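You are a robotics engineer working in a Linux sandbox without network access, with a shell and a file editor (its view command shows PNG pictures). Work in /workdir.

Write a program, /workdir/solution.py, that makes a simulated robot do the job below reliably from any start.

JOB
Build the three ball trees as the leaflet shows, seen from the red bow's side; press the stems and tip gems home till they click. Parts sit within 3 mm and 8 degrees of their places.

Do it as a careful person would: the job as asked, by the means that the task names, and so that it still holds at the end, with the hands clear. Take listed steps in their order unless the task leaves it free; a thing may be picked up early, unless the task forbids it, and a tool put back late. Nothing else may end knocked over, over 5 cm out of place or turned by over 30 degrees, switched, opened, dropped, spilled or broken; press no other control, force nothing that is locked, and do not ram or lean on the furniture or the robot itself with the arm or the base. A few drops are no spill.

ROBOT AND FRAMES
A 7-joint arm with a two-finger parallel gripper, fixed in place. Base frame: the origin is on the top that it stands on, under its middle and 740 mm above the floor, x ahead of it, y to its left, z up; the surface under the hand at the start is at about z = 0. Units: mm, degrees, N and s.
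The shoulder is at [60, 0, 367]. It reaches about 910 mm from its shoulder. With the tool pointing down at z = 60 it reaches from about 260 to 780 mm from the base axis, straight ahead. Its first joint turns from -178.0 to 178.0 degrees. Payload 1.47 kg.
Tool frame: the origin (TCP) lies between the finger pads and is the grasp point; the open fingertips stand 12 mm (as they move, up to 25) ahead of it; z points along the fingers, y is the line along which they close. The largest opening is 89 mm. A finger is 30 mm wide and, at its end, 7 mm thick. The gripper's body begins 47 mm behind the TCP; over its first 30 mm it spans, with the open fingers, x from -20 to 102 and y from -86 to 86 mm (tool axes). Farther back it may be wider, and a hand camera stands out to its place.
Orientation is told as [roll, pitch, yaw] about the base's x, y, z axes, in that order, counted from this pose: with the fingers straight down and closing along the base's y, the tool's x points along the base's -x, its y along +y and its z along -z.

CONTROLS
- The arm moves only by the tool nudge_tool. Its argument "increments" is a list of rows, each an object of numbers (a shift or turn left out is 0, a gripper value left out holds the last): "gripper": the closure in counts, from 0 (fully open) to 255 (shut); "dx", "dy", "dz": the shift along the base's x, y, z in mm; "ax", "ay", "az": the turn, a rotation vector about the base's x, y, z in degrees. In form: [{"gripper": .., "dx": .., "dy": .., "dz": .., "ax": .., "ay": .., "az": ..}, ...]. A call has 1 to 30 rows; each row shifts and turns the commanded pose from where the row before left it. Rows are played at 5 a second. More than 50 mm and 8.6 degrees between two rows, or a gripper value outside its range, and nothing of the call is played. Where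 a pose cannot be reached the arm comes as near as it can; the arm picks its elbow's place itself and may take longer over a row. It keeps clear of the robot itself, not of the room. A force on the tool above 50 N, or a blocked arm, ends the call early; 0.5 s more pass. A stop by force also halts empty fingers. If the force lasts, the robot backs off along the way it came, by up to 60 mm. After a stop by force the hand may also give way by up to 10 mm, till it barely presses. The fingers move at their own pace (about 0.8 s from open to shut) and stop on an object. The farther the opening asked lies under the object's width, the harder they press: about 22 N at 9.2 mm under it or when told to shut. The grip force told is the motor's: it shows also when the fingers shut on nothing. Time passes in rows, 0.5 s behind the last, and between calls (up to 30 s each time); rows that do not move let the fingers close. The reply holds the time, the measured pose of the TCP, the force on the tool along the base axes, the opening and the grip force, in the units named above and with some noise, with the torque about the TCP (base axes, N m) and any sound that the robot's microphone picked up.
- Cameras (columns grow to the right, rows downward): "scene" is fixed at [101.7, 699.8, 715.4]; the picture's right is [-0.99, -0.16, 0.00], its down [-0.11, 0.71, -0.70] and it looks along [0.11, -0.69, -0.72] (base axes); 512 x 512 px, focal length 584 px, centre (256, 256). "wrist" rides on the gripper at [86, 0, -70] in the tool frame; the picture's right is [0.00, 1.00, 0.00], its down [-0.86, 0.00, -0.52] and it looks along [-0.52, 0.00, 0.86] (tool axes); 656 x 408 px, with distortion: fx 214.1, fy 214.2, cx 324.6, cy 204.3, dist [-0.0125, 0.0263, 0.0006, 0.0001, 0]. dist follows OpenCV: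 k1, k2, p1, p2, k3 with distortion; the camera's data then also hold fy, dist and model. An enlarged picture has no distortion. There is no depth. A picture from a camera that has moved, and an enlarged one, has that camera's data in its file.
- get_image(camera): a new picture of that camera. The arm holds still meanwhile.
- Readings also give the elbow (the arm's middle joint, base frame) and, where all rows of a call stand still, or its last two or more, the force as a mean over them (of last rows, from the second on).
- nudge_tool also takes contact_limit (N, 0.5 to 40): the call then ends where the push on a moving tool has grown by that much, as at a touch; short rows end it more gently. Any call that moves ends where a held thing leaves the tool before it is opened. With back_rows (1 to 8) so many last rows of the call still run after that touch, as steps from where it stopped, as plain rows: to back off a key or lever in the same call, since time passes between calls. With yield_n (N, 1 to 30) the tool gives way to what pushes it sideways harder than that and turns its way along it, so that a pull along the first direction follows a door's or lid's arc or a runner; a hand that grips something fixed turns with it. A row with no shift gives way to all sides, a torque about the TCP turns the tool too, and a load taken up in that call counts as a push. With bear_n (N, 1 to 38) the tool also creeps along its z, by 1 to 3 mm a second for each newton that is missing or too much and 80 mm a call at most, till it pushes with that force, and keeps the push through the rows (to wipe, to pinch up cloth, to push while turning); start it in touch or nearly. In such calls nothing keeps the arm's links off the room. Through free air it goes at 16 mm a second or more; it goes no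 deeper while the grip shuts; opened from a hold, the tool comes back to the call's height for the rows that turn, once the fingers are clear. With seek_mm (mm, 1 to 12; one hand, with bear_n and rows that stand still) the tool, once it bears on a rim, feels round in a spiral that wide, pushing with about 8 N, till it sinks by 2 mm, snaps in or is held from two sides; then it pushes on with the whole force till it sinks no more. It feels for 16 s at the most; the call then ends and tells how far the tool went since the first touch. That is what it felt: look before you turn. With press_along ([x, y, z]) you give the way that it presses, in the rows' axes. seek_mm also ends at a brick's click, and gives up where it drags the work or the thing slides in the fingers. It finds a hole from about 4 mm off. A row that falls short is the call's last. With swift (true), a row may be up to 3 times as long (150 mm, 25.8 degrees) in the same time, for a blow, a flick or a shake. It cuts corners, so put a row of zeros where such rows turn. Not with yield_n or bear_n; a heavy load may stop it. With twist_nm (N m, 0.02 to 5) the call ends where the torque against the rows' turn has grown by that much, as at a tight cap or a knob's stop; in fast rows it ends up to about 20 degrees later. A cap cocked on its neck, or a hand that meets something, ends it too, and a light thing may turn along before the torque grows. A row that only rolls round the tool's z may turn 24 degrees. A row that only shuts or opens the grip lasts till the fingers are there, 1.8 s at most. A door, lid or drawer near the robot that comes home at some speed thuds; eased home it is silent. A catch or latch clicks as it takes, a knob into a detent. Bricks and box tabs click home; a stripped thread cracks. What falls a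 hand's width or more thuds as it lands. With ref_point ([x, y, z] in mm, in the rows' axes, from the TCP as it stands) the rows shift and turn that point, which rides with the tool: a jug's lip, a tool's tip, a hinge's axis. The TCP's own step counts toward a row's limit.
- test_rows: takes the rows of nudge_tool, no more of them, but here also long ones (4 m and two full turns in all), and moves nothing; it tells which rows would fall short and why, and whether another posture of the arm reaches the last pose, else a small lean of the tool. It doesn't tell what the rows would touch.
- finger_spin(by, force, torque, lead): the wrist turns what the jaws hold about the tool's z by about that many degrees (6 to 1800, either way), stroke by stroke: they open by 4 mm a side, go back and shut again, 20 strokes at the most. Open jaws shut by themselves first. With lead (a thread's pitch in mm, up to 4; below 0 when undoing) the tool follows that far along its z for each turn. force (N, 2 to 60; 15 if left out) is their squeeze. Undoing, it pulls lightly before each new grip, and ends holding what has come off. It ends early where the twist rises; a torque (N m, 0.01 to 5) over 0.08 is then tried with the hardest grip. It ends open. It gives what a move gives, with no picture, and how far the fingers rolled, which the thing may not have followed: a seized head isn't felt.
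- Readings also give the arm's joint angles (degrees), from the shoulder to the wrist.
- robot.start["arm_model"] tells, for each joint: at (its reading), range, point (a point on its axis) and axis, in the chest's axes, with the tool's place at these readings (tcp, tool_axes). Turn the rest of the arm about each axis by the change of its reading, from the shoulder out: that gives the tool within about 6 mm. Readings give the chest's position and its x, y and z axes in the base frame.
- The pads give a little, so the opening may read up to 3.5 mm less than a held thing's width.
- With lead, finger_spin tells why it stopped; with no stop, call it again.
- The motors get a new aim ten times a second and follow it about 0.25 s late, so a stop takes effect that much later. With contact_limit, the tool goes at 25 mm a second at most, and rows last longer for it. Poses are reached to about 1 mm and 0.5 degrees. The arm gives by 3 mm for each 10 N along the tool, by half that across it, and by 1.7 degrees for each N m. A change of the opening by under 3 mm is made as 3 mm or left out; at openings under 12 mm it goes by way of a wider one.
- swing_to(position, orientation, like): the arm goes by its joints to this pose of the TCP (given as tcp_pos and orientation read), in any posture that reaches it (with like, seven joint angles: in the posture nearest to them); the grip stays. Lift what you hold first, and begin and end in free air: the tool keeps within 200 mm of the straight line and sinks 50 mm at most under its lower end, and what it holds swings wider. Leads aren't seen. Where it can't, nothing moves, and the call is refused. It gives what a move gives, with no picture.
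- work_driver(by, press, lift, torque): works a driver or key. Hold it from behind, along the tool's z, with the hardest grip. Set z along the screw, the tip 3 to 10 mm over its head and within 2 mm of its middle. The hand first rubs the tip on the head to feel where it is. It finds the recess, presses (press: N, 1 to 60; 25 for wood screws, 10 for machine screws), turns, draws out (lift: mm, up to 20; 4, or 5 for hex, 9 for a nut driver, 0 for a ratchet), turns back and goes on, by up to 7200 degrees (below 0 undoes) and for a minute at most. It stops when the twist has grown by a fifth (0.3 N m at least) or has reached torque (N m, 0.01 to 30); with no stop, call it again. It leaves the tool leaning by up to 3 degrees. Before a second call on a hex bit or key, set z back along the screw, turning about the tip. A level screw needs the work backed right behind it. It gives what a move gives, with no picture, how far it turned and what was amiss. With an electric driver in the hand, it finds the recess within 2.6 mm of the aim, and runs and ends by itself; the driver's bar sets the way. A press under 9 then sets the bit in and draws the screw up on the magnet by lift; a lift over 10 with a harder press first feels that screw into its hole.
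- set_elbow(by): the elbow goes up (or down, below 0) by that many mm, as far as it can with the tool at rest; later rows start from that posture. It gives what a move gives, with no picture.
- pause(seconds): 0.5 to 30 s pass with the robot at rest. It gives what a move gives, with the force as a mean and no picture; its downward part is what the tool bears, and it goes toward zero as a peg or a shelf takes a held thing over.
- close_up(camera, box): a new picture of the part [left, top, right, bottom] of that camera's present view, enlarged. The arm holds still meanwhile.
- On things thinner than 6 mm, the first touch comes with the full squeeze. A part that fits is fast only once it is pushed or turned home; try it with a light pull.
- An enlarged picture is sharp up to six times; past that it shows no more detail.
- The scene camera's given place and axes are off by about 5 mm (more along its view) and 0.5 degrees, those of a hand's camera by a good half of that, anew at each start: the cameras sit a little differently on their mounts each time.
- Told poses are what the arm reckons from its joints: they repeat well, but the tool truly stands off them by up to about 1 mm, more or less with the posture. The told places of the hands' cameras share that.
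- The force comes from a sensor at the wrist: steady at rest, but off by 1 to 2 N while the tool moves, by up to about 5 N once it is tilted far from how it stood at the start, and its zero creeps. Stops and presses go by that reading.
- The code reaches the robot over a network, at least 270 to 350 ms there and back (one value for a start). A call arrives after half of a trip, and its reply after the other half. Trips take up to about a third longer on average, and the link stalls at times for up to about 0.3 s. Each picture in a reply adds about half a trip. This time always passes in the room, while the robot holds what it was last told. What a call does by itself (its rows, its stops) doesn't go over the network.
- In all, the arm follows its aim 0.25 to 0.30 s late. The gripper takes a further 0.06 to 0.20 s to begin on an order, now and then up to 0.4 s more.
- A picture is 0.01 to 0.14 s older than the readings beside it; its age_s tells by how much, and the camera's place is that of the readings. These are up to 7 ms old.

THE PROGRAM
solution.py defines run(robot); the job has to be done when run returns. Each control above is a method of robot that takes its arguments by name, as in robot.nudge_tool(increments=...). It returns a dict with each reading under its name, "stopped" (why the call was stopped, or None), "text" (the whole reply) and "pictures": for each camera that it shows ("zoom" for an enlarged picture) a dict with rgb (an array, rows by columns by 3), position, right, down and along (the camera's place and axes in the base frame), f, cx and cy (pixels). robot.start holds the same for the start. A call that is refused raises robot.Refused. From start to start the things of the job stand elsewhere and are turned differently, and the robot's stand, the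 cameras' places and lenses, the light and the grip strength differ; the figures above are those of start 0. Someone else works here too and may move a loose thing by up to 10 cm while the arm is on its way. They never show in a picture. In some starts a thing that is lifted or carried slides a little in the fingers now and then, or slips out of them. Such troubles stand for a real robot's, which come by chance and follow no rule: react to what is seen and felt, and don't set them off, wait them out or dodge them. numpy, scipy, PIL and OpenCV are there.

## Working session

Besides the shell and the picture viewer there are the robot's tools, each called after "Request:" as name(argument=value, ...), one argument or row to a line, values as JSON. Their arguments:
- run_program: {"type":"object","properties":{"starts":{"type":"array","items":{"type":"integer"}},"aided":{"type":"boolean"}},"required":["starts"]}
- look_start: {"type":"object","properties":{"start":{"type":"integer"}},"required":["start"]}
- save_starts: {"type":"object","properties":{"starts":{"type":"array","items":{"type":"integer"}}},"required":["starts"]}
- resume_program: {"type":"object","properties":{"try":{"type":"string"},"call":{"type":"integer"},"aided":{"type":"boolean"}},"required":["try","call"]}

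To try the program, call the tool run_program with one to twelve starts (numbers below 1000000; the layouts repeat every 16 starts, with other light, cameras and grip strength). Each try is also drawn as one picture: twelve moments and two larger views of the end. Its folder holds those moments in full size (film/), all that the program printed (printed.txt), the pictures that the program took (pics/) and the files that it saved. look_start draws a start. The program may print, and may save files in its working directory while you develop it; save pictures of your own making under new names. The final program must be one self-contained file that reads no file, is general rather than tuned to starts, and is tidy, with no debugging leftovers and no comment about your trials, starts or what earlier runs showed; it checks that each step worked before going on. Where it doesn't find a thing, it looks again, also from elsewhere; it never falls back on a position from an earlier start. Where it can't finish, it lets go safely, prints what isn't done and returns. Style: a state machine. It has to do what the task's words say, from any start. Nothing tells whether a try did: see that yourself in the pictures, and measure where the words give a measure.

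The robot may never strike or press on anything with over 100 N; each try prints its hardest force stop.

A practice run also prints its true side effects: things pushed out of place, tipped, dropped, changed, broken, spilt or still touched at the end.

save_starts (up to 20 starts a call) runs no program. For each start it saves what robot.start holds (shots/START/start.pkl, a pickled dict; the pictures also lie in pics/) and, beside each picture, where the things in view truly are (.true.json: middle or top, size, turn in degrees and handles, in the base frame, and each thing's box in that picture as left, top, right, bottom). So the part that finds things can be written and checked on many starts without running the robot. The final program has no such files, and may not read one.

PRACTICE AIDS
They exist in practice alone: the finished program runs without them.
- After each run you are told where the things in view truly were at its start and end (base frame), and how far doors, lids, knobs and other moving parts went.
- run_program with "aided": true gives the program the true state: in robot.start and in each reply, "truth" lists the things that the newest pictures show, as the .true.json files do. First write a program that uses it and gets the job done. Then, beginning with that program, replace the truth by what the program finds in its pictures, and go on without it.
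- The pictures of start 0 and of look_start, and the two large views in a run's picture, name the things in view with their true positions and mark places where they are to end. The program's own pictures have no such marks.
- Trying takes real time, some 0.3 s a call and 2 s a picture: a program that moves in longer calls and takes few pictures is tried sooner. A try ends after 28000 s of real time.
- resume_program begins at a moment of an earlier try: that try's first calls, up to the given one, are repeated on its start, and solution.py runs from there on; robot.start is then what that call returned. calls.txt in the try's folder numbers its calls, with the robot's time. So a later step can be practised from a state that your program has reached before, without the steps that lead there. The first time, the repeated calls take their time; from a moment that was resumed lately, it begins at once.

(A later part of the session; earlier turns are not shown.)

```bash
cd /workdir && cat src/60_survey.py src/70_parts.py
```

```text
# --------------------------------------------------------------------------
# Finding things in the pictures from above
# --------------------------------------------------------------------------

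# Colours as (middle, spread) of log red/green, log blue/green and log
# brightness, all counted from those of the bench's wood.
WOOD = ((0, 0, -0.1), (0.07, 0.08, 0.7))
GREY = ((-0.14, 0.26, 0), (0.06, 0.08, 0.45))
PAPER = ((-0.14, 0.24, 0.3), (0.06, 0.08, 0.35))
SLATE = ((-0.21, 0.35, -0.6), (0.06, 0.08, 0.35))
RED = ((0.6, 0.3, -0.6), (0.25, 0.15, 0.6))


def tones(log):
    return np.stack([log[..., 0] - log[..., 1], log[..., 2] - log[..., 1], log.mean(axis=-1)], -1)


def wood_tone(views):
    """The commonest warm colour in the pictures."""
    pixels = np.concatenate([tones(view.blurred(1.5)[::6, ::6]).reshape(-1, 3) for view in views])
    warmth = pixels[:, 0] - pixels[:, 1]
    low, high = np.percentile(warmth, (55, 95))
    return np.median(pixels[(warmth > low) & (warmth < high)], axis=0)


def likeness(tone, colour):
    middle, spread = colour
    return np.exp(-0.5 * (((tone - middle) / spread) ** 2).sum(axis=-1))


class Map:
    """Pictures laid onto level planes, on a grid in the base frame."""

    def __init__(self, views, wood, low, high, step):
        self.views, self.wood, self.step = views, wood, step
        self.grid = np.stack(np.meshgrid(*(np.arange(a, b, step) for a, b in zip(low, high)),
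                                         indexing='ij'), -1)
        self.planes = {}

    def plane(self, z):
        """For each picture that shows it: the plane's colours and how far to trust them."""
        if z not in self.planes:
            points = self.points(z)
            self.planes[z] = []
            for view in self.views:
                uv = view.project(points)
                trust = view.inside(uv) * np.maximum(unit(view.eye.p - points)[..., 2], 0) ** 12
                if trust.any():
                    trust[trust > 0] *= ~view.hidden(points[trust > 0])
                    tone = tones(sample(view.blurred(1), uv)) - self.wood
                    self.planes[z].append((np.float32(tone), np.float32(trust)))
        return self.planes[z]

    def mean(self, z, measure):
        layers = self.plane(z)
        return np.float32(sum(measure(tone) * trust for tone, trust in layers)
                          / (sum(trust for _, trust in layers) + 1e-4))

    def share(self, z, colour):
        return self.mean(z, lambda tone: likeness(tone, colour))

    def change(self, z, earlier):
        """How unlike the plane is to the earlier pictures that were taken from the same places."""
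        points, total, count = self.points(z), 0, 0.5
        for view in self.views:
            old = min(earlier, key=lambda other: other.eye.gap(view.eye)[0])
            uv, old_uv = view.project(points), old.project(points)
            shown = view.inside(uv) & old.inside(old_uv)
            shown[shown] = ~(view.hidden(points[shown]) | old.hidden(points[shown]))
            step = sample(view.blurred(1), uv) - sample(old.blurred(1), old_uv)
            step -= np.median(step[shown], axis=0) if shown.any() else 0
            total += shown * np.minimum(np.linalg.norm(step, axis=-1) / 0.25, 1)
            count += shown
        return np.float32(total / count)

    def wooden(self, points):
        """How much the points look like wood, from the steepest view of them."""
        middle = points.mean(axis=0)
        view = max(self.views, key=lambda view: view.inside(view.project(points)).mean()
                   + unit(view.eye.p - middle)[2])
        tone = tones(sample(view.blurred(1), view.project(points)[None])) - self.wood
        return likeness(tone, WOOD).mean()

    def covers(self, point):
        inside = (point[:2] > self.grid[0, 0] + 15) & (point[:2] < self.grid[-1, -1] - 15)
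        return inside.all() and any(view.inside(view.project(point), 20) for view in self.views)

    def points(self, z):
        return np.dstack([self.grid, np.full(self.grid.shape[:2], float(z))])

    def peaks(self, score, apart, least):
        """The cells of the score's local maxima, best first."""
        top = ndimage.maximum_filter(score, 2 * round(apart / self.step) + 1)
        cells = np.argwhere((score == top) & (score > least))
        return sorted(map(tuple, cells), key=lambda cell: -score[cell])

    def search(self, terms, yaws, apart):
        """Poses, best first, at which a pattern fits.

        A term is a layer and the boxes (x0, x1, y0, y1, weight) over which it is averaged.
        """
        reach = max(math.hypot(max(map(abs, box[:2])), max(map(abs, box[2:4])))
                    for _, boxes in terms for box in boxes)
        steps = np.arange(-round(reach / self.step), round(reach / self.step) + 1) * self.step
        offsets = np.stack(np.meshgrid(steps, steps, indexing='ij'), -1)
        scores = []
        for yaw in yaws:
            x, y = np.moveaxis(offsets @ about_z(yaw)[:2, :2], -1, 0)
            scores.append(0)
            for layer, boxes in terms:
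                masks = [(x > x0) & (x < x1) & (y > y0) & (y < y1) for x0, x1, y0, y1, _ in boxes]
                pattern = sum(box[4] * mask / max(mask.sum(), 1) for box, mask in zip(boxes, masks))
                scores[-1] += cv2.filter2D(layer, -1, np.float32(pattern),
                                           borderType=cv2.BORDER_CONSTANT)
        best, which = np.max(scores, axis=0), np.argmax(scores, axis=0)
        return [(best[cell], Pose([*self.grid[cell], 0], about_z(yaws[which[cell]])))
                for cell in self.peaks(best, apart, 0.2)]


def border(x, y, width, weight):
    """Boxes for Map.search all round a rectangle of half sizes x and y."""
    return [(-x, x, y, y + width, weight / 4), (-x, x, -y - width, -y, weight / 4),
            (x, x + width, -y, y, weight / 4), (-x - width, -x, -y, y, weight / 4)]


PEGS = [(-60, 0), (25, 0), (-60, -85), (25, -85)]
RACK_HOLES = [(55, -85), (55, 0), (55, 85)]
LEVEL = (12, 12, 0.01, 0.01, 0.01, 4)
WIDE = (9, 6, 4, 2.5, 1.5)


def find_plinths(chart, floor=FLOOR):
    grey = chart.share(floor, GREY)
    terms = [(grey, [(-125, 125, -40, 40, 1)] + border(127, 42, 16, -1))]
    return [fit(PLINTH, pose.raised(floor), chart.views, WIDE, LEVEL)
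            for _, pose in chart.search(terms, np.arange(0, 180, 3), 60)[:3]]


def find_leaflet(chart):
    """The middle of the leaflet's bottom edge, y toward its back, or None."""
    paper = chart.share(10, PAPER) - chart.share(10, WOOD)
    boxes = [(-210, 210, 0, 24, 0.5), (-210, 210, -24, 0, -0.5), (-210, 210, 24, 140, 0.3),
             (-240, -214, 0, 30, -0.1), (214, 240, 0, 30, -0.1)]
    for _, pose in chart.search([(paper, boxes)], np.arange(0, 360, 3), 200)[:3]:
        if pose.R[:, 1] @ unit(pose.p) > 0.3:
            return fit(LEAFLET, pose, chart.views, (14, *WIDE), LEVEL)
    return None


def find_boards(chart, back):
    """The boards as (pose, whether it bears the rack), y toward their label walls at the back."""
    slate, wood = chart.share(8, SLATE), chart.share(8, WOOD)
    terms = [(slate - wood, [(-100, 100, -135, 135, 0.3)] + border(84, 119, 16, 0.4)
              + border(100, 135, 16, -0.4))]
    rack = [(55, y, 30) for y in range(-100, 101, 10)]
    boards = []
    for _, pose in chart.search(terms, np.arange(0, 180, 3), 150)[:2]:
        pose = fit(BOARD, pose, chart.views, WIDE, LEVEL)
        if pose.R[:, 1] @ back < 0:
            pose = pose.spun(180)
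        boards.append((pose, chart.wooden(pose.at(rack)) > 0.45))
    return boards


def bow_ahead(plinth, views, wood):
    """How much redder the plinth's -y side is than its +y side."""
    spots = np.array([[(x, 42, z) for x in range(-30, 31, 3)] for z in range(-30, -9, 3)], float)
    red = {1: 0.0, -1: 0.0}
    for view, side in itertools.product(views, red):
        if plinth.local(view.eye.p)[1] * side > 40:
            uv = view.project(plinth.at(spots * (1, side, 1)))
            share = likeness(tones(sample(view.log, uv)) - wood, RED) * view.inside(uv)
            red[side] = max(red[side], share.mean())
    return red[-1] - red[1]


# --------------------------------------------------------------------------
# The kinds of part, and how each lies
# --------------------------------------------------------------------------

def directions(step, half=False):
    """Evenly spread unit vectors about `step` degrees apart."""
    count = round(41253 / step ** 2)
    z = 1 - 2 * (np.arange(count) + 0.5) / count
    a = np.arange(count) * math.pi * (3 - math.sqrt(5))
    spread = np.c_[np.sqrt(1 - z * z) * np.cos(a), np.sqrt(1 - z * z) * np.sin(a), z]
    return spread[z > 0] if half else spread


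def axes_along(axes):
    """Rotation matrices that take z to each of the unit vectors."""
    return turn(unit(np.cross(UP, axes)) * np.degrees(np.arccos(axes[:, 2:])))


def blob_pattern(radius, step):
    """Weights that compare a disc with the ring around it."""
    cells = int((radius + 10) / step) + 1
    away = np.hypot(*np.mgrid[-cells:cells + 1, -cells:cells + 1]) * step
    inner, outer = away < radius, (away > radius + 3) & (away < radius + 10)
    return np.float32(inner / inner.sum() - outer / outer.sum())


def meeting_point(views, pixels, guess, spread):
    """The point nearest to the pixels' rays, drawn a little toward the guess."""
    H = np.diag(1 / np.array(spread, float) ** 2)
    g = H @ guess
    for view, uv in zip(views, pixels):
        ray = unit(view.eye.R @ np.r_[(uv - view.centre) / view.f, 1])
        across = np.eye(3) - np.outer(ray, ray)
        H, g = H + across, g + across @ view.eye.p
    return np.linalg.solve(H, g)


class Kind:
    """A part that stands along its z in the tree; its origin is in its middle.

    It is gripped at `grip_z` on that axis, with the fingertips reaching past
    that point by one of `bites` (the firmest first). To be moved out of a tight
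    spot, it may be gripped at any of `handles` on the axis.
    """

    spins, reversible, clicks = (0,), True, False
    grip_z, bites, handles = 0.0, (10, 7, 4.5), (0,)

    def __init__(self, name, radius, height, colour, shape):
        self.name, self.radius, self.height = name, radius, height
        self.colour, self.shape = colour, shape
        self.bound = math.hypot(radius, height / 2)
        self.ends = np.array([(0, 0, -height / 2), (0, 0, height / 2)])

    def block(self, pose):
        return Block(pose, radius=self.bound)

    def spheres(self):
        return np.array([[0, 0, 0, self.bound]])

    def width(self, cosine):
        """How wide the part is in a direction that has this cosine with its axis."""
        across = math.sqrt(max(0, 1 - cosine ** 2))
        return min(abs(cosine) * self.height + across * 2 * self.radius, 2 * self.bound)

    def confirm(self, views, score, point):
        """A second opinion on a spot of the part's colour in pictures from afar."""
        return score, point

    def blob(self, view, wood, near, reach):
        """The pixel within `reach` mm of a point where the part's colour stands out most."""
        facing = Pose(near, turn_onto(UP, unit(view.eye.p - near)))
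        half = round(reach + self.radius + 10)
        share = likeness(tones(view.flattened(facing, (half, half), 1)) - wood, self.colour)
        score = cv2.matchTemplate(np.float32(share), blob_pattern(self.radius, 1), cv2.TM_CCORR)
        cell = np.array(np.unravel_index(score.argmax(), score.shape))[::-1]
        return view.project(facing.at([*(cell - (len(score) - 1) / 2), 0])), score.max()

    def shows(self, view, wood, near):
        return self.blob(view, wood, near, 16)[1] > 0.12

    def middle(self, views, wood, near, reach):
        pixels = [self.blob(view, wood, near, reach)[0] for view in views]
        return meeting_point(views, pixels, near, (50, 50, 6))

    def guesses(self, views, wood, rough):
        """The likeliest ways for the part to lie, by how its edges fall on the pictures'."""
        middle = self.middle(views, wood, rough.p, 14)
        tilts = axes_along(directions(11, self.reversible))
        turns = np.concatenate([tilts @ about_z(spin) for spin in self.spins])
        scores, pixels = zip(*(edge_scores(view, self.shape, middle, turns) for view in views))
        chosen, alike = [], min(2, len(self.spins))
        for k in np.argsort(-sum(scores)):
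            pose = Pose(meeting_point(views, [uv[k] for uv in pixels], middle, (9, 9, 9)), turns[k])
            if sum(self.askew(pose, other) < 20 for other in chosen) < alike:
                chosen.append(pose)
                if len(chosen) == 4 * alike:
                    break
        return chosen

    def slides(self, held, hinge):
        """How a held part may have sunk or swung between the fingers; first, not at all."""
        grip = Pose(held.at((0, 0, self.grip_z)))
        return [grip.raised(-sunk) @ Pose([0, 0, 0], turn(hinge * swing)) @ grip.inverse()
                @ held.spun(spin) for sunk in (0, 4, 8, 13) for swing in (0, -9, 9, -22, 22)
                for spin in self.spins]

    def support(self, pose, views):
        return agreement(self.shape, pose, views).mean()

    def askew(self, a, b):
        angle = angle_between(a.axis, b.axis)
        return min(angle, 180 - angle) if self.reversible else angle

    def locate(self, views, wood, rough):
        """The part's pose, how well the pictures bear it out, and its lead over any other."""
        poses = [fit(self.shape, guess, views) for guess in self.guesses(views, wood, rough)]
        ranked = sorted(((self.support(pose, views), k) for k, pose in enumerate(poses)), reverse=True)
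        support, best = ranked[0][0], poses[ranked[0][1]]
        rivals = [other for other, k in ranked if self.askew(best, poses[k]) > 8]
        return best, support, support - max(rivals, default=0)


def edge_scores(view, shape, middle, turns):
    """For each way of turning a shape near a point: how well it fits at best, and at which pixel."""
    facing = Pose(middle, turn_onto(UP, unit(view.eye.p - middle)))
    step, half, bins = 0.5, 26, 12
    flat = cv2.GaussianBlur(view.flattened(facing, (half, half), step / 2), (0, 0), 1.6)[::2, ::2]
    dy, dx = np.gradient(flat, axis=(0, 1))
    layers = []
    for a in np.arange(bins) * math.pi / bins:
        across, along = (np.linalg.norm(dx * math.cos(b) + dy * math.sin(b), axis=2)
                         for b in (a + math.pi / 2, a))
        clear = np.maximum(across - 1.5 * along, 0)
        layers.append(cv2.GaussianBlur(clear / (clear + 0.02), (0, 0), 1.6))
    local = facing.R.T @ turns
    eye = facing.local(view.eye.p)
    which, piece = np.nonzero(shape.showing(eye @ local)[0])
    points = np.einsum('nij,nj->ni', local[which], shape.point[piece])
    tangents = np.einsum('nij,nj->ni', local[which, :2], shape.tangent[piece])
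    cells = ((points[:, :2] / (1 - points[:, 2:] / eye[2]) + half) / step).round().astype(int)
    layer = (np.arctan2(tangents[:, 1], tangents[:, 0]) * bins / math.pi).round().astype(int) % bins
    lengths = np.linalg.norm(tangents, axis=1)
    width = len(flat)
    layers, index = np.ravel(layers), (layer * width + cells[:, 1]) * width + cells[:, 0]
    shifts = np.array([(x, y, 0) for x in range(-8, 9, 2) for y in range(-8, 9, 2) if x * x + y * y < 70])
    sums = np.array([np.bincount(which, layers[index + y * width + x] * lengths, len(turns))
                     for x, y, _ in shifts])
    return (sums.max(axis=0) / np.bincount(which, lengths, len(turns)),
            view.project(facing.at(shifts[sums.argmax(axis=0)] * step)))


class Ring(Kind):
    def __init__(self, name, height, colour):
        super().__init__(name, 12, height, colour, ring_edges(12, height, 6.6, 0.8))
        self.bites = np.array([1, 0.7, 0.45]) * (height / 2 - 2)


class Gem(Kind):
    spins, reversible, clicks = (0, 12, 24), False, True
    grip_z, bites = -3.0, (8, 6, 4)

    def __init__(self, name, colour):
        super().__init__(name, 12, 26, colour, gem_edges())
        self.bound = 15


class Ball(Kind):
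    bites = (14, 10, 7)

    def __init__(self, name, radius, height, colour):
        super().__init__(name, radius, height, colour, ball_edges(radius, height, 6.6, 0.8))
        self.bound = radius
        self.sphere = BallEdges(rim(1, 0, UP, 1), radius, radius)
        self.mouths = Edges(rim(6.6, height / 2 - 0.8, UP) + rim(6.6, 0.8 - height / 2, -UP))

    def confirm(self, views, score, point):
        views = [view for view in views if view.inside(view.project(point), 25)]
        pose = fit(self.sphere, Pose(point), views, (6, 4, 2.5, 1.5), (8, 8, 8, 1, 1, 1))
        roundness = agreement(self.sphere, pose, views, 0.8).mean() if views else 0
        return score * (roundness > 0.48) * roundness, pose.p

    def middle(self, views, wood, near, reach):
        rough = Pose(super().middle(views, wood, near, reach))
        return fit(self.sphere, rough, views, (6, 4, 3, 2, 1.2, 0.7), (9, 9, 9, 1, 1, 1)).p

    def guesses(self, views, wood, rough):
        """Where the ball shows a dark spot of the bore's size."""
        middle = self.middle(views, wood, rough.p, 14)
        turns = axes_along(directions(4, True))
        spots = [circle(r, self.height / 2 - 0.5, 12) for r in (3, 5.5, 8, 9)]
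        scores = np.zeros(len(turns))
        for view, side in itertools.product(views, (1, -1)):
            points = middle + side * np.vstack(spots) @ turns.transpose(0, 2, 1)
            light = sample(view.blurred(1.5), view.project(points)).mean(axis=2)
            facing = (side * turns[:, :, 2] * unit(view.eye.p - points.mean(axis=1))).sum(axis=1)
            darker = np.percentile(light[:, 24:], 25, axis=1) - np.percentile(light[:, :24], 75, axis=1)
            scores += np.clip(darker, -0.15, 0.3) * np.clip(3 * facing - 0.5, 0, 1)
        chosen = []
        for k in np.argsort(-scores)[:200]:
            if len(chosen) < 3 and all(abs(turns[k][:, 2] @ R[:, 2]) < 0.96 for R in chosen):
                chosen.append(turns[k])
        return [Pose(middle, R) for R in chosen]

    def support(self, pose, views):
        return min(super().support(pose, views), agreement(self.mouths, pose, views).max())


class Stem(Kind):
    reversible, clicks = False, True
    bites = (22, 14, 8, 4.5, 3.2)

    def __init__(self, name, length):
        super().__init__(name, 6, length, WOOD, stem_edges(length))
        self.grip_z, self.handles = length / 2 - 22, (0, 15 - length / 2, length / 2 - 22)
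        self.head = self.shape.between(length / 2 - 12, length)

    def block(self, pose):
        return Block(pose, (0, 0, self.height / 2 - 5), 6.5)

    def shows(self, view, wood, near):
        return True

    def guesses(self, views, wood, rough):
        """The shaft is fitted first, then the tip is looked for toward either end."""
        steps = range(-16, 17, 8)
        shaft, _ = best_fit(self.shape, [rough @ Pose([x, y, 0]) for x in steps for y in steps],
                            views, WIDE)
        slid = [fit(self.shape, shaft @ Pose([0, 0, z], side), views)
                for side in (np.eye(3), FLIP) for z in range(-30, 31, 5)]
        return [max(slid, key=lambda pose: self.support(pose, views)
                    + agreement(self.head, pose, views).mean())]

    def standing_on(self, feet, views):
        """The stem's pose, if it stands in one of the rack's holes."""
        bare = self.shape.between(22 - self.height / 2, self.height)
        poses = [fit(bare, Pose(foot - self.ends[0]), views, spread=(4, 4, 0.3, 2, 2, 0.01))
                 for foot in feet]
        shares = [agreement(self.head, pose, views).mean() for pose in poses]
        return poses[np.argmax(shares)] if max(shares) > 0.3 else None

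    def spheres(self):
        return np.array([(0, 0, z, 6) for z in np.linspace(-1, 1, 12) * (self.height / 2 - 6)])


SHORT, MEDIUM, TALL = Stem('short stem', 90), Stem('medium stem', 114), Stem('tall stem', 152)
SLEEVE = Ring('trunk sleeve', 24, ((0.085, 0.1, -1.15), (0.055, 0.08, 0.75)))
BEAD = Ring('spacer bead', 13, ((0.06, -0.45, -0.3), (0.1, 0.18, 0.6)))
SILVER = Ball('silver ball', 26, 48, ((-0.14, 0.26, -0.1), (0.06, 0.08, 0.35)))
WHITE = Ball('white ball', 21, 37, ((-0.14, 0.24, 0.3), (0.06, 0.08, 0.3)))
PINK = Gem('pink gem', ((0.54, 0.58, -0.2), (0.2, 0.18, 0.6)))
TEAL = Gem('teal gem', ((-1.0, 0.25, -0.5), (0.35, 0.18, 0.6)))
PURPLE = Gem('purple gem', ((0.19, 0.9, -0.4), (0.13, 0.25, 0.6)))
```

```bash
cd /workdir && cat src/75_scene.py src/80_plan.py
```

```text
# --------------------------------------------------------------------------
# What is known of the bench
# --------------------------------------------------------------------------

# The leaflet's trees from left to right, seen from the bow's side, and its steps.
LEAFLET_TREES = ((SHORT, SLEEVE, WHITE, PINK),
                 (TALL, SLEEVE, SILVER, BEAD, WHITE, TEAL),
                 (MEDIUM, SLEEVE, SILVER, BEAD, PURPLE))
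LEAFLET_STEPS = (SHORT, MEDIUM, TALL, SLEEVE, SILVER, BEAD, WHITE, PINK, PURPLE, TEAL)
STEM_DEPTH = 20.0
TIP = 10.0
SOCKET = 8.5


class Part:
    """A loose part; `views` are the close pictures that its pose rests on."""

    def __init__(self, kind, pose, views=(), likelihood=1.0):
        self.kind, self.pose, self.views, self.likelihood = kind, pose, list(views), likelihood


class Tree:
    """One tree: what it is to be made of, and how many of these parts are in place."""

    def __init__(self, name, hole, kinds):
        self.name, self.hole, self.kinds = name, hole, kinds
        self.built, self.abandoned = 0, False
        self.stem = kinds[0]
        self.top = self.stem.height - STEM_DEPTH

    def level(self, index):
        """The height of a part's middle over the plinth's floor."""
        kind = self.kinds[index]
        if index == 0:
            return kind.height / 2 - STEM_DEPTH
        return kind.height / 2 + (self.top - SOCKET if kind.clicks else self.stack(index))

    def stack(self, count):
        """How high the threaded parts reach among the first so many."""
        return sum(kind.height for kind in self.kinds[1:count])

    def at(self, plinth, level):
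        return plinth @ Pose(self.hole + UP * level)

    def mouth(self):
        """The level at which the next part meets the hole or the stem's tip."""
        return (self.top if self.built else 0) + self.kinds[self.built].height / 2

    def target(self, plinth):
        """Points round the hole or the stem's tip."""
        if not self.built:
            return self.at(plinth, 0).at(circle(9, 0, 8))
        return self.at(plinth, self.top).at(np.vstack([circle(6, 0, 6), circle(6, -TIP, 6)]))

    def sight(self, plinth, view):
        """Corrects the tree's place by a close picture of its target; False if that isn't seen."""
        foot, stem = self.at(plinth, 0), self.at(plinth, self.level(0))
        if self.built:
            bare = max(self.stack(self.built), self.top - 30) - self.level(0)
            guesses = [stem.shifted(by) for by in (UP * 0, *circle(3, 0, 5))]
            seen, support = best_fit(self.stem.shape.between(bare, self.top), guesses, [view],
                                     spread=(3, 3, 0.05, 0.01, 0.01, 0.01))
            place = seen.p if support > 0.35 else None
        else:
            uv = find_hole(view, foot, 5)
            place = None if uv is None else meeting_point([view], [uv], foot.p, (30, 30, 0.01))
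        if place is not None:
            self.hole = plinth.local(place) * (1, 1, 0)
        return place is not None

    def bears(self, plinth, views):
        """Whether the pictures show the topmost part in its place."""
        kind, seat = self.kinds[self.built - 1], self.at(plinth, self.level(self.built - 1))
        shape = kind.shape if self.built > 1 else kind.shape.between(self.top - 40 - self.level(0), self.top)
        seen, support = best_fit(shape, [seat.spun(spin) for spin in kind.spins], views,
                                 (3, 2, 1.2, 0.7, 0.5), spread=(2, 2, 2, 2, 2, 20))
        return support > (0.55 if len(views) == 1 else 0.45) and seen.gap(seat)[0] < 3

    def blocks(self, plinth):
        blocks = []
        for index in range(self.built):
            kind, pose = self.kinds[index], self.at(plinth, self.level(index))
            if isinstance(kind, Ring):
                blocks += [Block(pose.spun(a), (10.4, 6, kind.height / 2)) for a in (0, 60, 120)]
            elif isinstance(kind, Ball):
                blocks.append(Block(pose.raised(kind.height / 2 - kind.radius), radius=kind.radius))
            else:
                blocks.append(kind.block(pose))
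        return blocks


class Scene:
    def __init__(self):
        self.plinth = self.leaflet = self.wood = None
        self.boards, self.parts = [], []
        self.letdowns = collections.defaultdict(list)
        self.trees = [Tree(name, hole, kinds) for name, hole, kinds
                      in zip(('left', 'middle', 'right'), HOLES, LEAFLET_TREES)]

    @property
    def table(self):
        return self.plinth.p[2] - 42

    @property
    def back(self):
        """The direction toward the back of the bench."""
        return vec(1, 0, 0) if self.leaflet is None else self.leaflet.R[:, 1]

    def put_plinth(self, plinth):
        self.plinth = plinth
        for tree, hole in zip(self.trees, HOLES):
            tree.hole = hole

    def next_step(self):
        """The tree to work on and the kind of part that it needs, or None when all stand."""
        steps = [(tree, tree.kinds[tree.built]) for tree in self.trees
                 if tree.built < len(tree.kinds) and not tree.abandoned]
        return min(steps, key=lambda step: LEAFLET_STEPS.index(step[1]), default=None)

    def wanted(self, kind):
        return sum(tree.kinds[tree.built:].count(kind) for tree in self.trees)

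    def floors(self):
        """The level faces that the fingertips may come close to."""
        blocks = [Block(TABLE.pose.raised(self.table), TABLE.half),
                  box_in(self.plinth, (-126, -47, -42), (126, 41, 2.5))]
        return blocks + [box_in(board, (-102, -137, 0), (102, 137, self.table + 8))
                         for board, _ in self.boards]

    def furniture(self):
        """The leaflet, the room behind it, and what stands fixed on the boards."""
        blocks = []
        if self.leaflet is not None:
            blocks += [box_in(self.leaflet @ Pose([0, 0, 0], turn([62, 0, 0])),
                              (-212, -4, -90), (212, 300, 4)),
                       box_in(self.leaflet, (-212, 135, 0), (212, 300, 265))]
        for board, has_rack in self.boards:
            blocks.append(box_in(board, (-101, 128, 0), (101, 136, 37)))
            if has_rack:
                blocks += [box_in(board, (39, -106, 0), (71, 106, 32)),
                           box_in(board, (-1500, 240, 370), (1500, 600, 1200)),
                           box_in(board, (-1500, 320, 0), (1500, 600, 1200))]
            else:
                blocks += [box_in(board, (x, y, 0), (x, y, 17), 6) for x, y in PEGS]
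        return blocks

    def standing(self, but=None):
        return [block for tree in self.trees if tree is not but
                for block in tree.blocks(self.plinth)]

    def obstacles(self, without=()):
        loose = [part.kind.block(part.pose) for part in self.parts if part not in without
                 and (part.views or not isinstance(part.kind, Stem))]
        return self.furniture() + self.standing() + loose

    def free_spots(self):
        """Places on the boards with room round them, best first."""
        spots = np.array([board.at((x, y, self.table + 8)) for board, _ in self.boards
                          for x in range(-75, 76, 25) for y in range(-100, 101, 25)]).reshape(-1, 3)
        room = clearance(np.c_[spots + UP * 12, np.zeros(len(spots))][:, None], self.obstacles())
        awkward = np.abs(np.linalg.norm(spots, axis=1) - 480) / 6 - np.minimum(room, 80)
        chosen = []
        for k in np.argsort(awkward):
            if room[k] > 35 and all(np.linalg.norm(spots[k] - other) > 60 for other in chosen):
                chosen.append(spots[k])
        return chosen

    def spot(self, kind, chart):
        """The loose parts of this kind that the pictures show, best first."""
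        found = []
        for floor in (4, 42):
            z = floor + (22 if isinstance(kind, Ball) else 11)
            points = chart.points(z)
            score = cv2.filter2D(chart.share(z, kind.colour), -1, blob_pattern(kind.radius, chart.step))
            on_plinth = (np.abs(self.plinth.local(points)[..., :2]) < (125, 40)).all(axis=-1)
            score[on_plinth != (floor == 42)] = 0
            if self.leaflet is not None:
                x, y, _ = np.moveaxis(self.leaflet.local(points), -1, 0)
                score[(y > 130) | ((np.abs(x) < 212) & (y > 0))] = 0
            for cell in chart.peaks(score, 16, 0.15)[:8]:
                found.append((score[cell], points[cell]))
        found = [kind.confirm(chart.views, score, point) for score, point in found
                 if not near(self.standing() + STAND[1:], [point], 6)]
        return sorted((Part(kind, Pose(point), likelihood=score) for score, point in found
                       if score > 0.15), key=self.rank)

    def rack_feet(self):
        return [board.at((x, y, self.table + 8)) for board, has_rack in self.boards if has_rack
                for x, y in RACK_HOLES]

    def spot_stem(self, kind, chart, earlier):
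        """Lists where a stem may have come to stand or lie since the earlier pictures."""
        racked = [Block(Pose(foot + UP * stem.height / 2), (0, 0, stem.height / 2), 10)
                  for foot, stem in zip(self.rack_feet(), (SHORT, TALL, MEDIUM))]
        earlier, half = [view.behind(racked) for view in earlier], kind.height / 2
        levels = [chart.change(z, earlier) for z in np.linspace(10, kind.height - 5, 5)]
        shapes = ((np.mean(levels, axis=0), 7, 7, [0], Pose([0, 0, half + 4])),
                  *((chart.change(z, earlier), half, 12, range(0, 180, 4),
                     Pose([0, 0, z], turn([0, 90, 0]))) for z in (10, 48)))
        self.parts = [part for part in self.parts if part.kind is not kind]
        for layer, x, y, yaws, attitude in shapes:
            boxes = [(-x, x, -y, y, 1)] + border(x + 10, y + 10, 12, -1)
            found = [Part(kind, pose @ attitude, likelihood=score)
                     for score, pose in chart.search([(layer, boxes)], yaws, 30)]
            self.parts += [part for part in found
                           if not near(self.standing() + STAND, [part.pose.p], 6)][:1]

    def doubts(self, part):
        """How often a part was looked for in vain, or could not be gripped, where it is listed."""
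        return sum(np.linalg.norm(part.pose.p - place) < 16 for place in self.letdowns[part.kind])

    def rank(self, part):
        return -part.likelihood * 0.4 ** self.doubts(part)

    def best(self, kind):
        """The loose part of this kind that is most worth a try, or None."""
        parts = [part for part in self.parts if part.kind is kind and self.doubts(part) < 2]
        return min(parts, key=self.rank, default=None)

    def take_stock(self, kind, chart):
        """Lists the loose parts of one kind in the chart's area anew."""
        self.parts = [part for part in self.parts
                      if part.kind is not kind or not chart.covers(part.pose.p)]
        self.parts += [part for part in self.spot(kind, chart) if all(
            part.pose.gap(other.pose)[0] > 16 for other in self.parts)][:self.wanted(kind) + 1]
# --------------------------------------------------------------------------
# Planning where to look from, how to grip and how to put on
# --------------------------------------------------------------------------

WRIST = np.array([(0, 0, -150, 45), (0, 0, -200, 50), (0, 0, -250, 50.0)])
APPROACH = 55.0
RELEASE = 12.0


def padded(opening):
    """The hand and wrist, with some room to spare round all but the fingers."""
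    spheres = np.vstack([hand_spheres(opening), WRIST])
    spheres[spheres[:, 3] > 8, 3] += 3
    return spheres


def spheres_at(spheres, poses):
    p, R = np.reshape([x.p for x in poses], (-1, 3)), np.reshape([x.R for x in poses], (-1, 3, 3))
    centres = spheres[:, :3] @ R.transpose(0, 2, 1) + p[:, None]
    return np.dstack([centres, np.broadcast_to(spheres[:, 3], centres.shape[:2])])


def upright(kind, hold):
    """The hold, with a reversible part's z toward the back of the hand."""
    if kind.reversible and hold.axis @ vec(0.5, 0, -0.87) < 0:
        return hold @ Pose([0, 0, 0], FLIP)
    return hold


class Way:
    """A way down to the pose `goal`, begun from the posture `top` at cruising height.

    A way to a grip leads through the pose `gate`; a part that is put on has
    `drop` mm left to slide.
    """

    def __init__(self, cost, goal, top, gate=None, drop=0.0):
        self.cost, self.goal, self.top, self.gate, self.drop = cost, goal, top, gate, drop


class Planner:
    def __init__(self, arm, camera, scene):
        self.arm, self.chain, self.camera, self.scene = arm, arm.chain, camera, scene

    def viewpoints(self, point, earlier, zenith, spread_bearings):
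        """Postures to look at a point from, best first; new directions count as better."""
        camera, hand = self.camera, self.arm.hand()
        blocks = [b for b in self.scene.obstacles() + STAND if b.distance(point) > 0]
        poses, costs = [], []
        for bearing, lean, pixel in itertools.product(
                range(0, 360, 30), (-10, 10, 30), ((0, -0.2), (0, -0.6), (-0.5, -0.25), (0.5, -0.25))):
            tool = Pose([0, 0, 0], tool_axes(bearing, lean))
            eye = self.arm.cruise_pose(tool, hand).raised(12) @ camera.mount
            back = -unit(eye.R @ vec(*pixel, 1))
            if back[2] < 0.5:
                continue
            eye = Pose(point + back * (eye.p[2] - point[2]) / back[2], eye.R)
            cost = ((angle_between(back, UP) - zenith) / 20) ** 2
            cost += 4 * any(b.hides(eye.p, point + circle(9, 0, 6)).any() for b in blocks)
            for view in earlier:
                cost += 5 * math.exp(-(angle_between(back, view.eye.p - point) / 35) ** 2)
                cost += 2 * spread_bearings * math.exp(-(eye.gap(view.eye)[1] / 60) ** 2)
            poses.append(eye @ camera.mount.inverse())
            costs.append(cost)
        best = np.argsort(costs)[:70]
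        which, q = self.chain.postures([poses[k] for k in best], flipped=False)
        for k in np.argsort(self.arm.effort(q) + np.array(costs)[best][which]):
            if self.arm.free(q[k:k + 1], hand, blocks, 15):
                yield q[k]

    def way_up(self, q, poses, hand, blocks):
        """The postures from q through the poses, if the arm's limbs stay clear."""
        path = q[None]
        for start, end in zip(poses, poses[1:]):
            more = self.chain.follow(path[-1], start, end)
            if more is None:
                return None
            path = np.vstack([path, more[1:]])
        spheres = self.chain.spheres(path, hand)
        clear = (clearance(spheres[:, :6], blocks + STAND).min() > 8
                 and clearance(spheres[:, 5:], [COLUMN]).min() > 5)
        return path if clear else None

    def attitudes(self, part, anyhow, shunned):
        """Ways to have a part between the fingers: (cost, tool, attitude of the hand).

        The fingers close across the part's axis, or `anyhow` level, on any of its handles.
        """
        kind, frame = part.kind, part.pose
        if anyhow or not isinstance(kind, Gem):
            slope = heading(frame.axis) if abs(frame.axis[2]) < 0.999 else 0
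            frame = Pose(frame.p, turn_onto(UP, UP if anyhow else frame.axis)).spun(slope)
        grips = part.pose.at([(0, 0, z) for z in (kind.handles if anyhow else [kind.grip_z])])
        reach = finger_reach(2 * kind.radius)
        sides = [np.eye(3), FLIP][:1 + kind.reversible]
        leans = range(-40, 101 if kind.reversible else 181, 10)
        for side, spin, lean in itertools.product(sides, range(0, 360, 18), leans):
            R = frame.R @ side @ tool_axes(spin, lean)
            slant, roll = angle_between(R[:, 2], -UP), abs(90 - angle_between(R[:, 1], UP))
            bulge = kind.width(R[:, 1] @ part.pose.axis) - 2 * kind.radius
            if slant > 62 or roll > 40 or bulge > 4:
                continue
            cost = (slant / 35) ** 2 + (roll / 20) ** 2 + (lean / (100 if lean > 0 else 35)) ** 2
            cost += 0.6 * (slant > 5 and lean != 0) + 0.5 * max(bulge, 0)
            cost += 0.3 * (isinstance(kind, Gem) and spin % 36 != 0)
            cost += sum(2 * (tool.gap(Pose(tool.p, R))[1] < 25) for tool in shunned)
            for grip, across, bite in itertools.product(grips, (0, -4, 4, -8, 8), kind.bites):
                yield (cost + (across / 9) ** 2 + 1.5 * (1 - bite / kind.bites[0]) ** 2,
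                       Pose(grip - R @ vec(across, 0, reach - bite), R), (spin, lean, side[2, 2]))

    def grips(self, part, anyhow, opening, shunned, blocks):
        """The best grip for each attitude of the hand that has room: (cost, hold, tool, gate)."""
        found, frame = list(self.attitudes(part, anyhow, shunned)), part.pose
        floors = near(self.scene.floors(), [frame.p], 350)
        others = near(blocks + STAND, [frame.p, frame.p + UP * 200], 350)
        hand = np.vstack([padded(opening), finger_spheres(2 * part.kind.radius)])
        spheres = spheres_at(hand, [tool for _, tool, _ in found])
        over_floor = clearance(spheres, floors)
        fits = np.flatnonzero(over_floor > 0.8)
        room = clearance(spheres[fits], others)
        costs = (np.array([found[k][0] for k in fits]) + 3 * np.maximum(0, 1 - room / 9) ** 2
                 + 5 * np.maximum(0, 1.8 - over_floor[fits]))
        taken = set()
        for k in np.argsort(costs):
            _, tool, attitude = found[fits[k]]
            if room[k] > 1 and attitude not in taken:
                out = unit(UP - tool.R[2, 1] * tool.R[:, 1])
                gate = tool.shifted(out * APPROACH)
                way = [tool.shifted(out * d) for d in range(6, 55, 6)]
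                way += [start.raised(d) for start in (tool, gate) for d in range(8, 200, 12)]
                if clearance(spheres_at(padded(opening), way), others).min() > 1:
                    taken.add(attitude)
                    yield costs[k], upright(part.kind, tool.inverse() @ frame), tool, gate

    def pick(self, part, anyhow, use, shunned, blocks):
        """The best way to grip a part among the blocks: (way, hold, opening), or None.

        `use` gives the ways to go on with a hold. Poses like the `shunned` ones count as worse.
        """
        best, uses = None, {}
        for spare, extra in ((16, 0), (9, 1.5)):
            opening = 2 * part.kind.radius + spare
            grips = list(itertools.islice(self.grips(part, anyhow, opening, shunned, blocks), 90))
            which, q = self.chain.postures([tool for _, _, tool, _ in grips])
            costs = np.array([grips[k][0] for k in which]) + self.chain.awkwardness(q) + extra
            for k in np.argsort(costs):
                if best is not None and costs[k] > best[0].cost - 0.3:
                    break
                _, hold, tool, gate = grips[which[k]]
                key = tuple(np.r_[hold.axis * 20, hold.p / 2].round())
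                if key not in uses:
                    uses[key] = next((way.cost for way in use(hold)), math.inf)
                cost = costs[k] + uses[key]
                if cost < (math.inf if best is None else best[0].cost):
                    top = self.way_in(q[k], tool, gate, hand_spheres(opening),
                                      placed(part.kind.spheres(), hold), blocks)
                    best = best if top is None else (Way(cost, tool, top, gate), hold, opening)
            if best is not None and best[0].cost < 5:
                break
        return best

    def way_in(self, q, tool, gate, hand, load, blocks):
        """The posture at cruising height from which a grip can be reached and left, or None."""
        solid = blocks + self.scene.floors()
        down = self.way_up(q, [tool, gate, self.arm.cruise_pose(gate, hand)], hand, solid)
        lifted = self.arm.cruise_pose(tool, np.vstack([hand, load]))
        if down is None or self.way_up(q, [tool, lifted], hand, solid) is None \
                or self.arm.route(down[-1], blocks) is None:
            return None
        return down[-1]

    def descents(self, load, opening, hold, seat, highest, margin):
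        """Ways to bring the point `hold` of the hand down with its z upward, best first.

        It is to come as near to `seat` as there is room for, and to within `highest` mm of it.
        """
        blocks = self.scene.obstacles() + STAND
        around, floors = near(blocks, [seat, seat + UP * 200], 350), self.scene.floors()
        hand = padded(opening)
        heights = np.r_[0:highest + 0.1:3, highest + 4:220:8]
        options = []
        for bearing in range(0, 360, 15):
            tool = Pose(seat, about_z(bearing) @ turn_onto(hold.axis, UP)) @ Pose(-hold.p)
            spheres = placed(hand, tool) + heights[:, None, None] * (0, 0, 1, 0)
            room = clearance(spheres, around)
            tight = (clearance(spheres, floors) < 0.6 * margin) | (room < margin)
            lowest = np.flatnonzero(np.r_[True, tight]).max()
            if lowest < len(heights) and heights[lowest] <= highest:
                drop = heights[lowest]
                options.append(((drop / 40) ** 2 + 2 * max(0, 1 - room[lowest:].min() / 5) ** 2,
                                tool.raised(drop), drop))
        which, q = self.chain.postures([tool for _, tool, _ in options])
        costs = np.array([options[k][0] for k in which]) + self.chain.awkwardness(q)
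        loaded = np.vstack([hand, load])
        for k in np.argsort(costs + self.arm.effort(q) / 5):
            _, tool, drop = options[which[k]]
            top = self.arm.cruise_pose(tool, loaded)
            path = self.way_up(q[k], [tool, top], hand, blocks + floors)
            if path is not None:
                cost = costs[k] + self.chain.awkwardness(path).max() / 2
                yield Way(cost, tool, path[-1], drop=drop)

    def onto_tree(self, tree, hold, margin=2.5):
        """Ways to put a held part in its place; one that is threaded may slide the rest."""
        kind, level = tree.kinds[tree.built], tree.level(tree.built)
        threaded = tree.top - TIP - 14 + kind.height / 2
        highest = 0 if kind.clicks else max(3, threaded - level)
        seat = tree.at(self.scene.plinth, level).p
        return self.descents(placed(kind.spheres(), hold), 2 * kind.radius + RELEASE, hold, seat,
                             highest, margin)

    def presses(self, tree):
        """Ways to bring the shut fingertips, or their lower edge, onto the top of a tree."""
        kind = tree.kinds[tree.built - 1]
        top = tree.at(self.scene.plinth, tree.level(tree.built - 1) + kind.height / 2 + 1.5).p
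        for lean in (0, -10, 10, -20, 20, -30, 30):
            tip = Pose([-13 * np.sign(lean), 0, finger_reach(0)], tool_axes(0, lean).T)
            yield from self.descents(np.zeros((0, 4)), 0, tip, top, 0, -3)

    def onto_board(self, kind, hold, margin=2.5):
        """Ways to set a held part down on a free spot: standing if it can be, else lying.

        A part that isn't square between the pads is set down as it comes.
        """
        lying = unit(np.cross(hold.axis, np.cross(hold.axis, vec(-0.05, 0, 1))))
        rests = ((hold, kind.height / 2, 0), (Pose(hold.p, turn_onto(UP, lying)), kind.radius, 5))
        if abs(hold.axis[1]) > 0.1:
            rests = [(Pose(hold.p, FLIP), kind.width(hold.axis[2]) / 2, 0)]
        blocks, load = self.scene.obstacles(), placed(kind.spheres(), hold)
        for (rest, height, extra), spot in itertools.product(rests, self.scene.free_spots()[:5]):
            for way in self.descents(load, 2 * kind.radius + RELEASE, rest, spot + UP * height, 3,
                                     margin):
                if clearance(placed(load, way.goal), blocks) > 15:
                    yield Way(way.cost + extra, way.goal, way.top)

    def peephole(self, above, kind, hold, target):
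        """A pose near `above` from which the held part leaves the target points in sight."""
        blocks = self.scene.obstacles() + self.scene.floors() + STAND
        hand = np.vstack([padded(self.arm.opening), placed(kind.spheres(), hold)])
        ahead = unit(np.cross(above.R[:, 1], UP))
        shifts = [ahead * x + above.R[:, 1] * y + UP * z for x in range(-60, 76, 15)
                  for y in (0, -20, 20, -40, 40) for z in (0, 12, 25, 45)]
        for shift in sorted(shifts, key=np.linalg.norm):
            pose = above.shifted(shift)
            eye, uv = (pose @ self.camera.mount).p, self.camera.pixels(pose, target)
            screens = [kind.block(pose @ hold)] + finger_blocks(pose, self.arm.opening)
            if (np.abs(uv - self.camera.centre) > (280, 180)).any() \
                    or any(block.hides(eye, target).any() for block in screens):
                continue
            way = [above.raised(shift[2]).toward(pose, share) for share in (0.25, 0.5, 0.75, 1)]
            if clearance(spheres_at(hand, way), blocks).min() > 2 \
                    and self.way_up(self.arm.q, [self.arm.pose, pose], hand, blocks) is not None:
                return pose
        return above
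```

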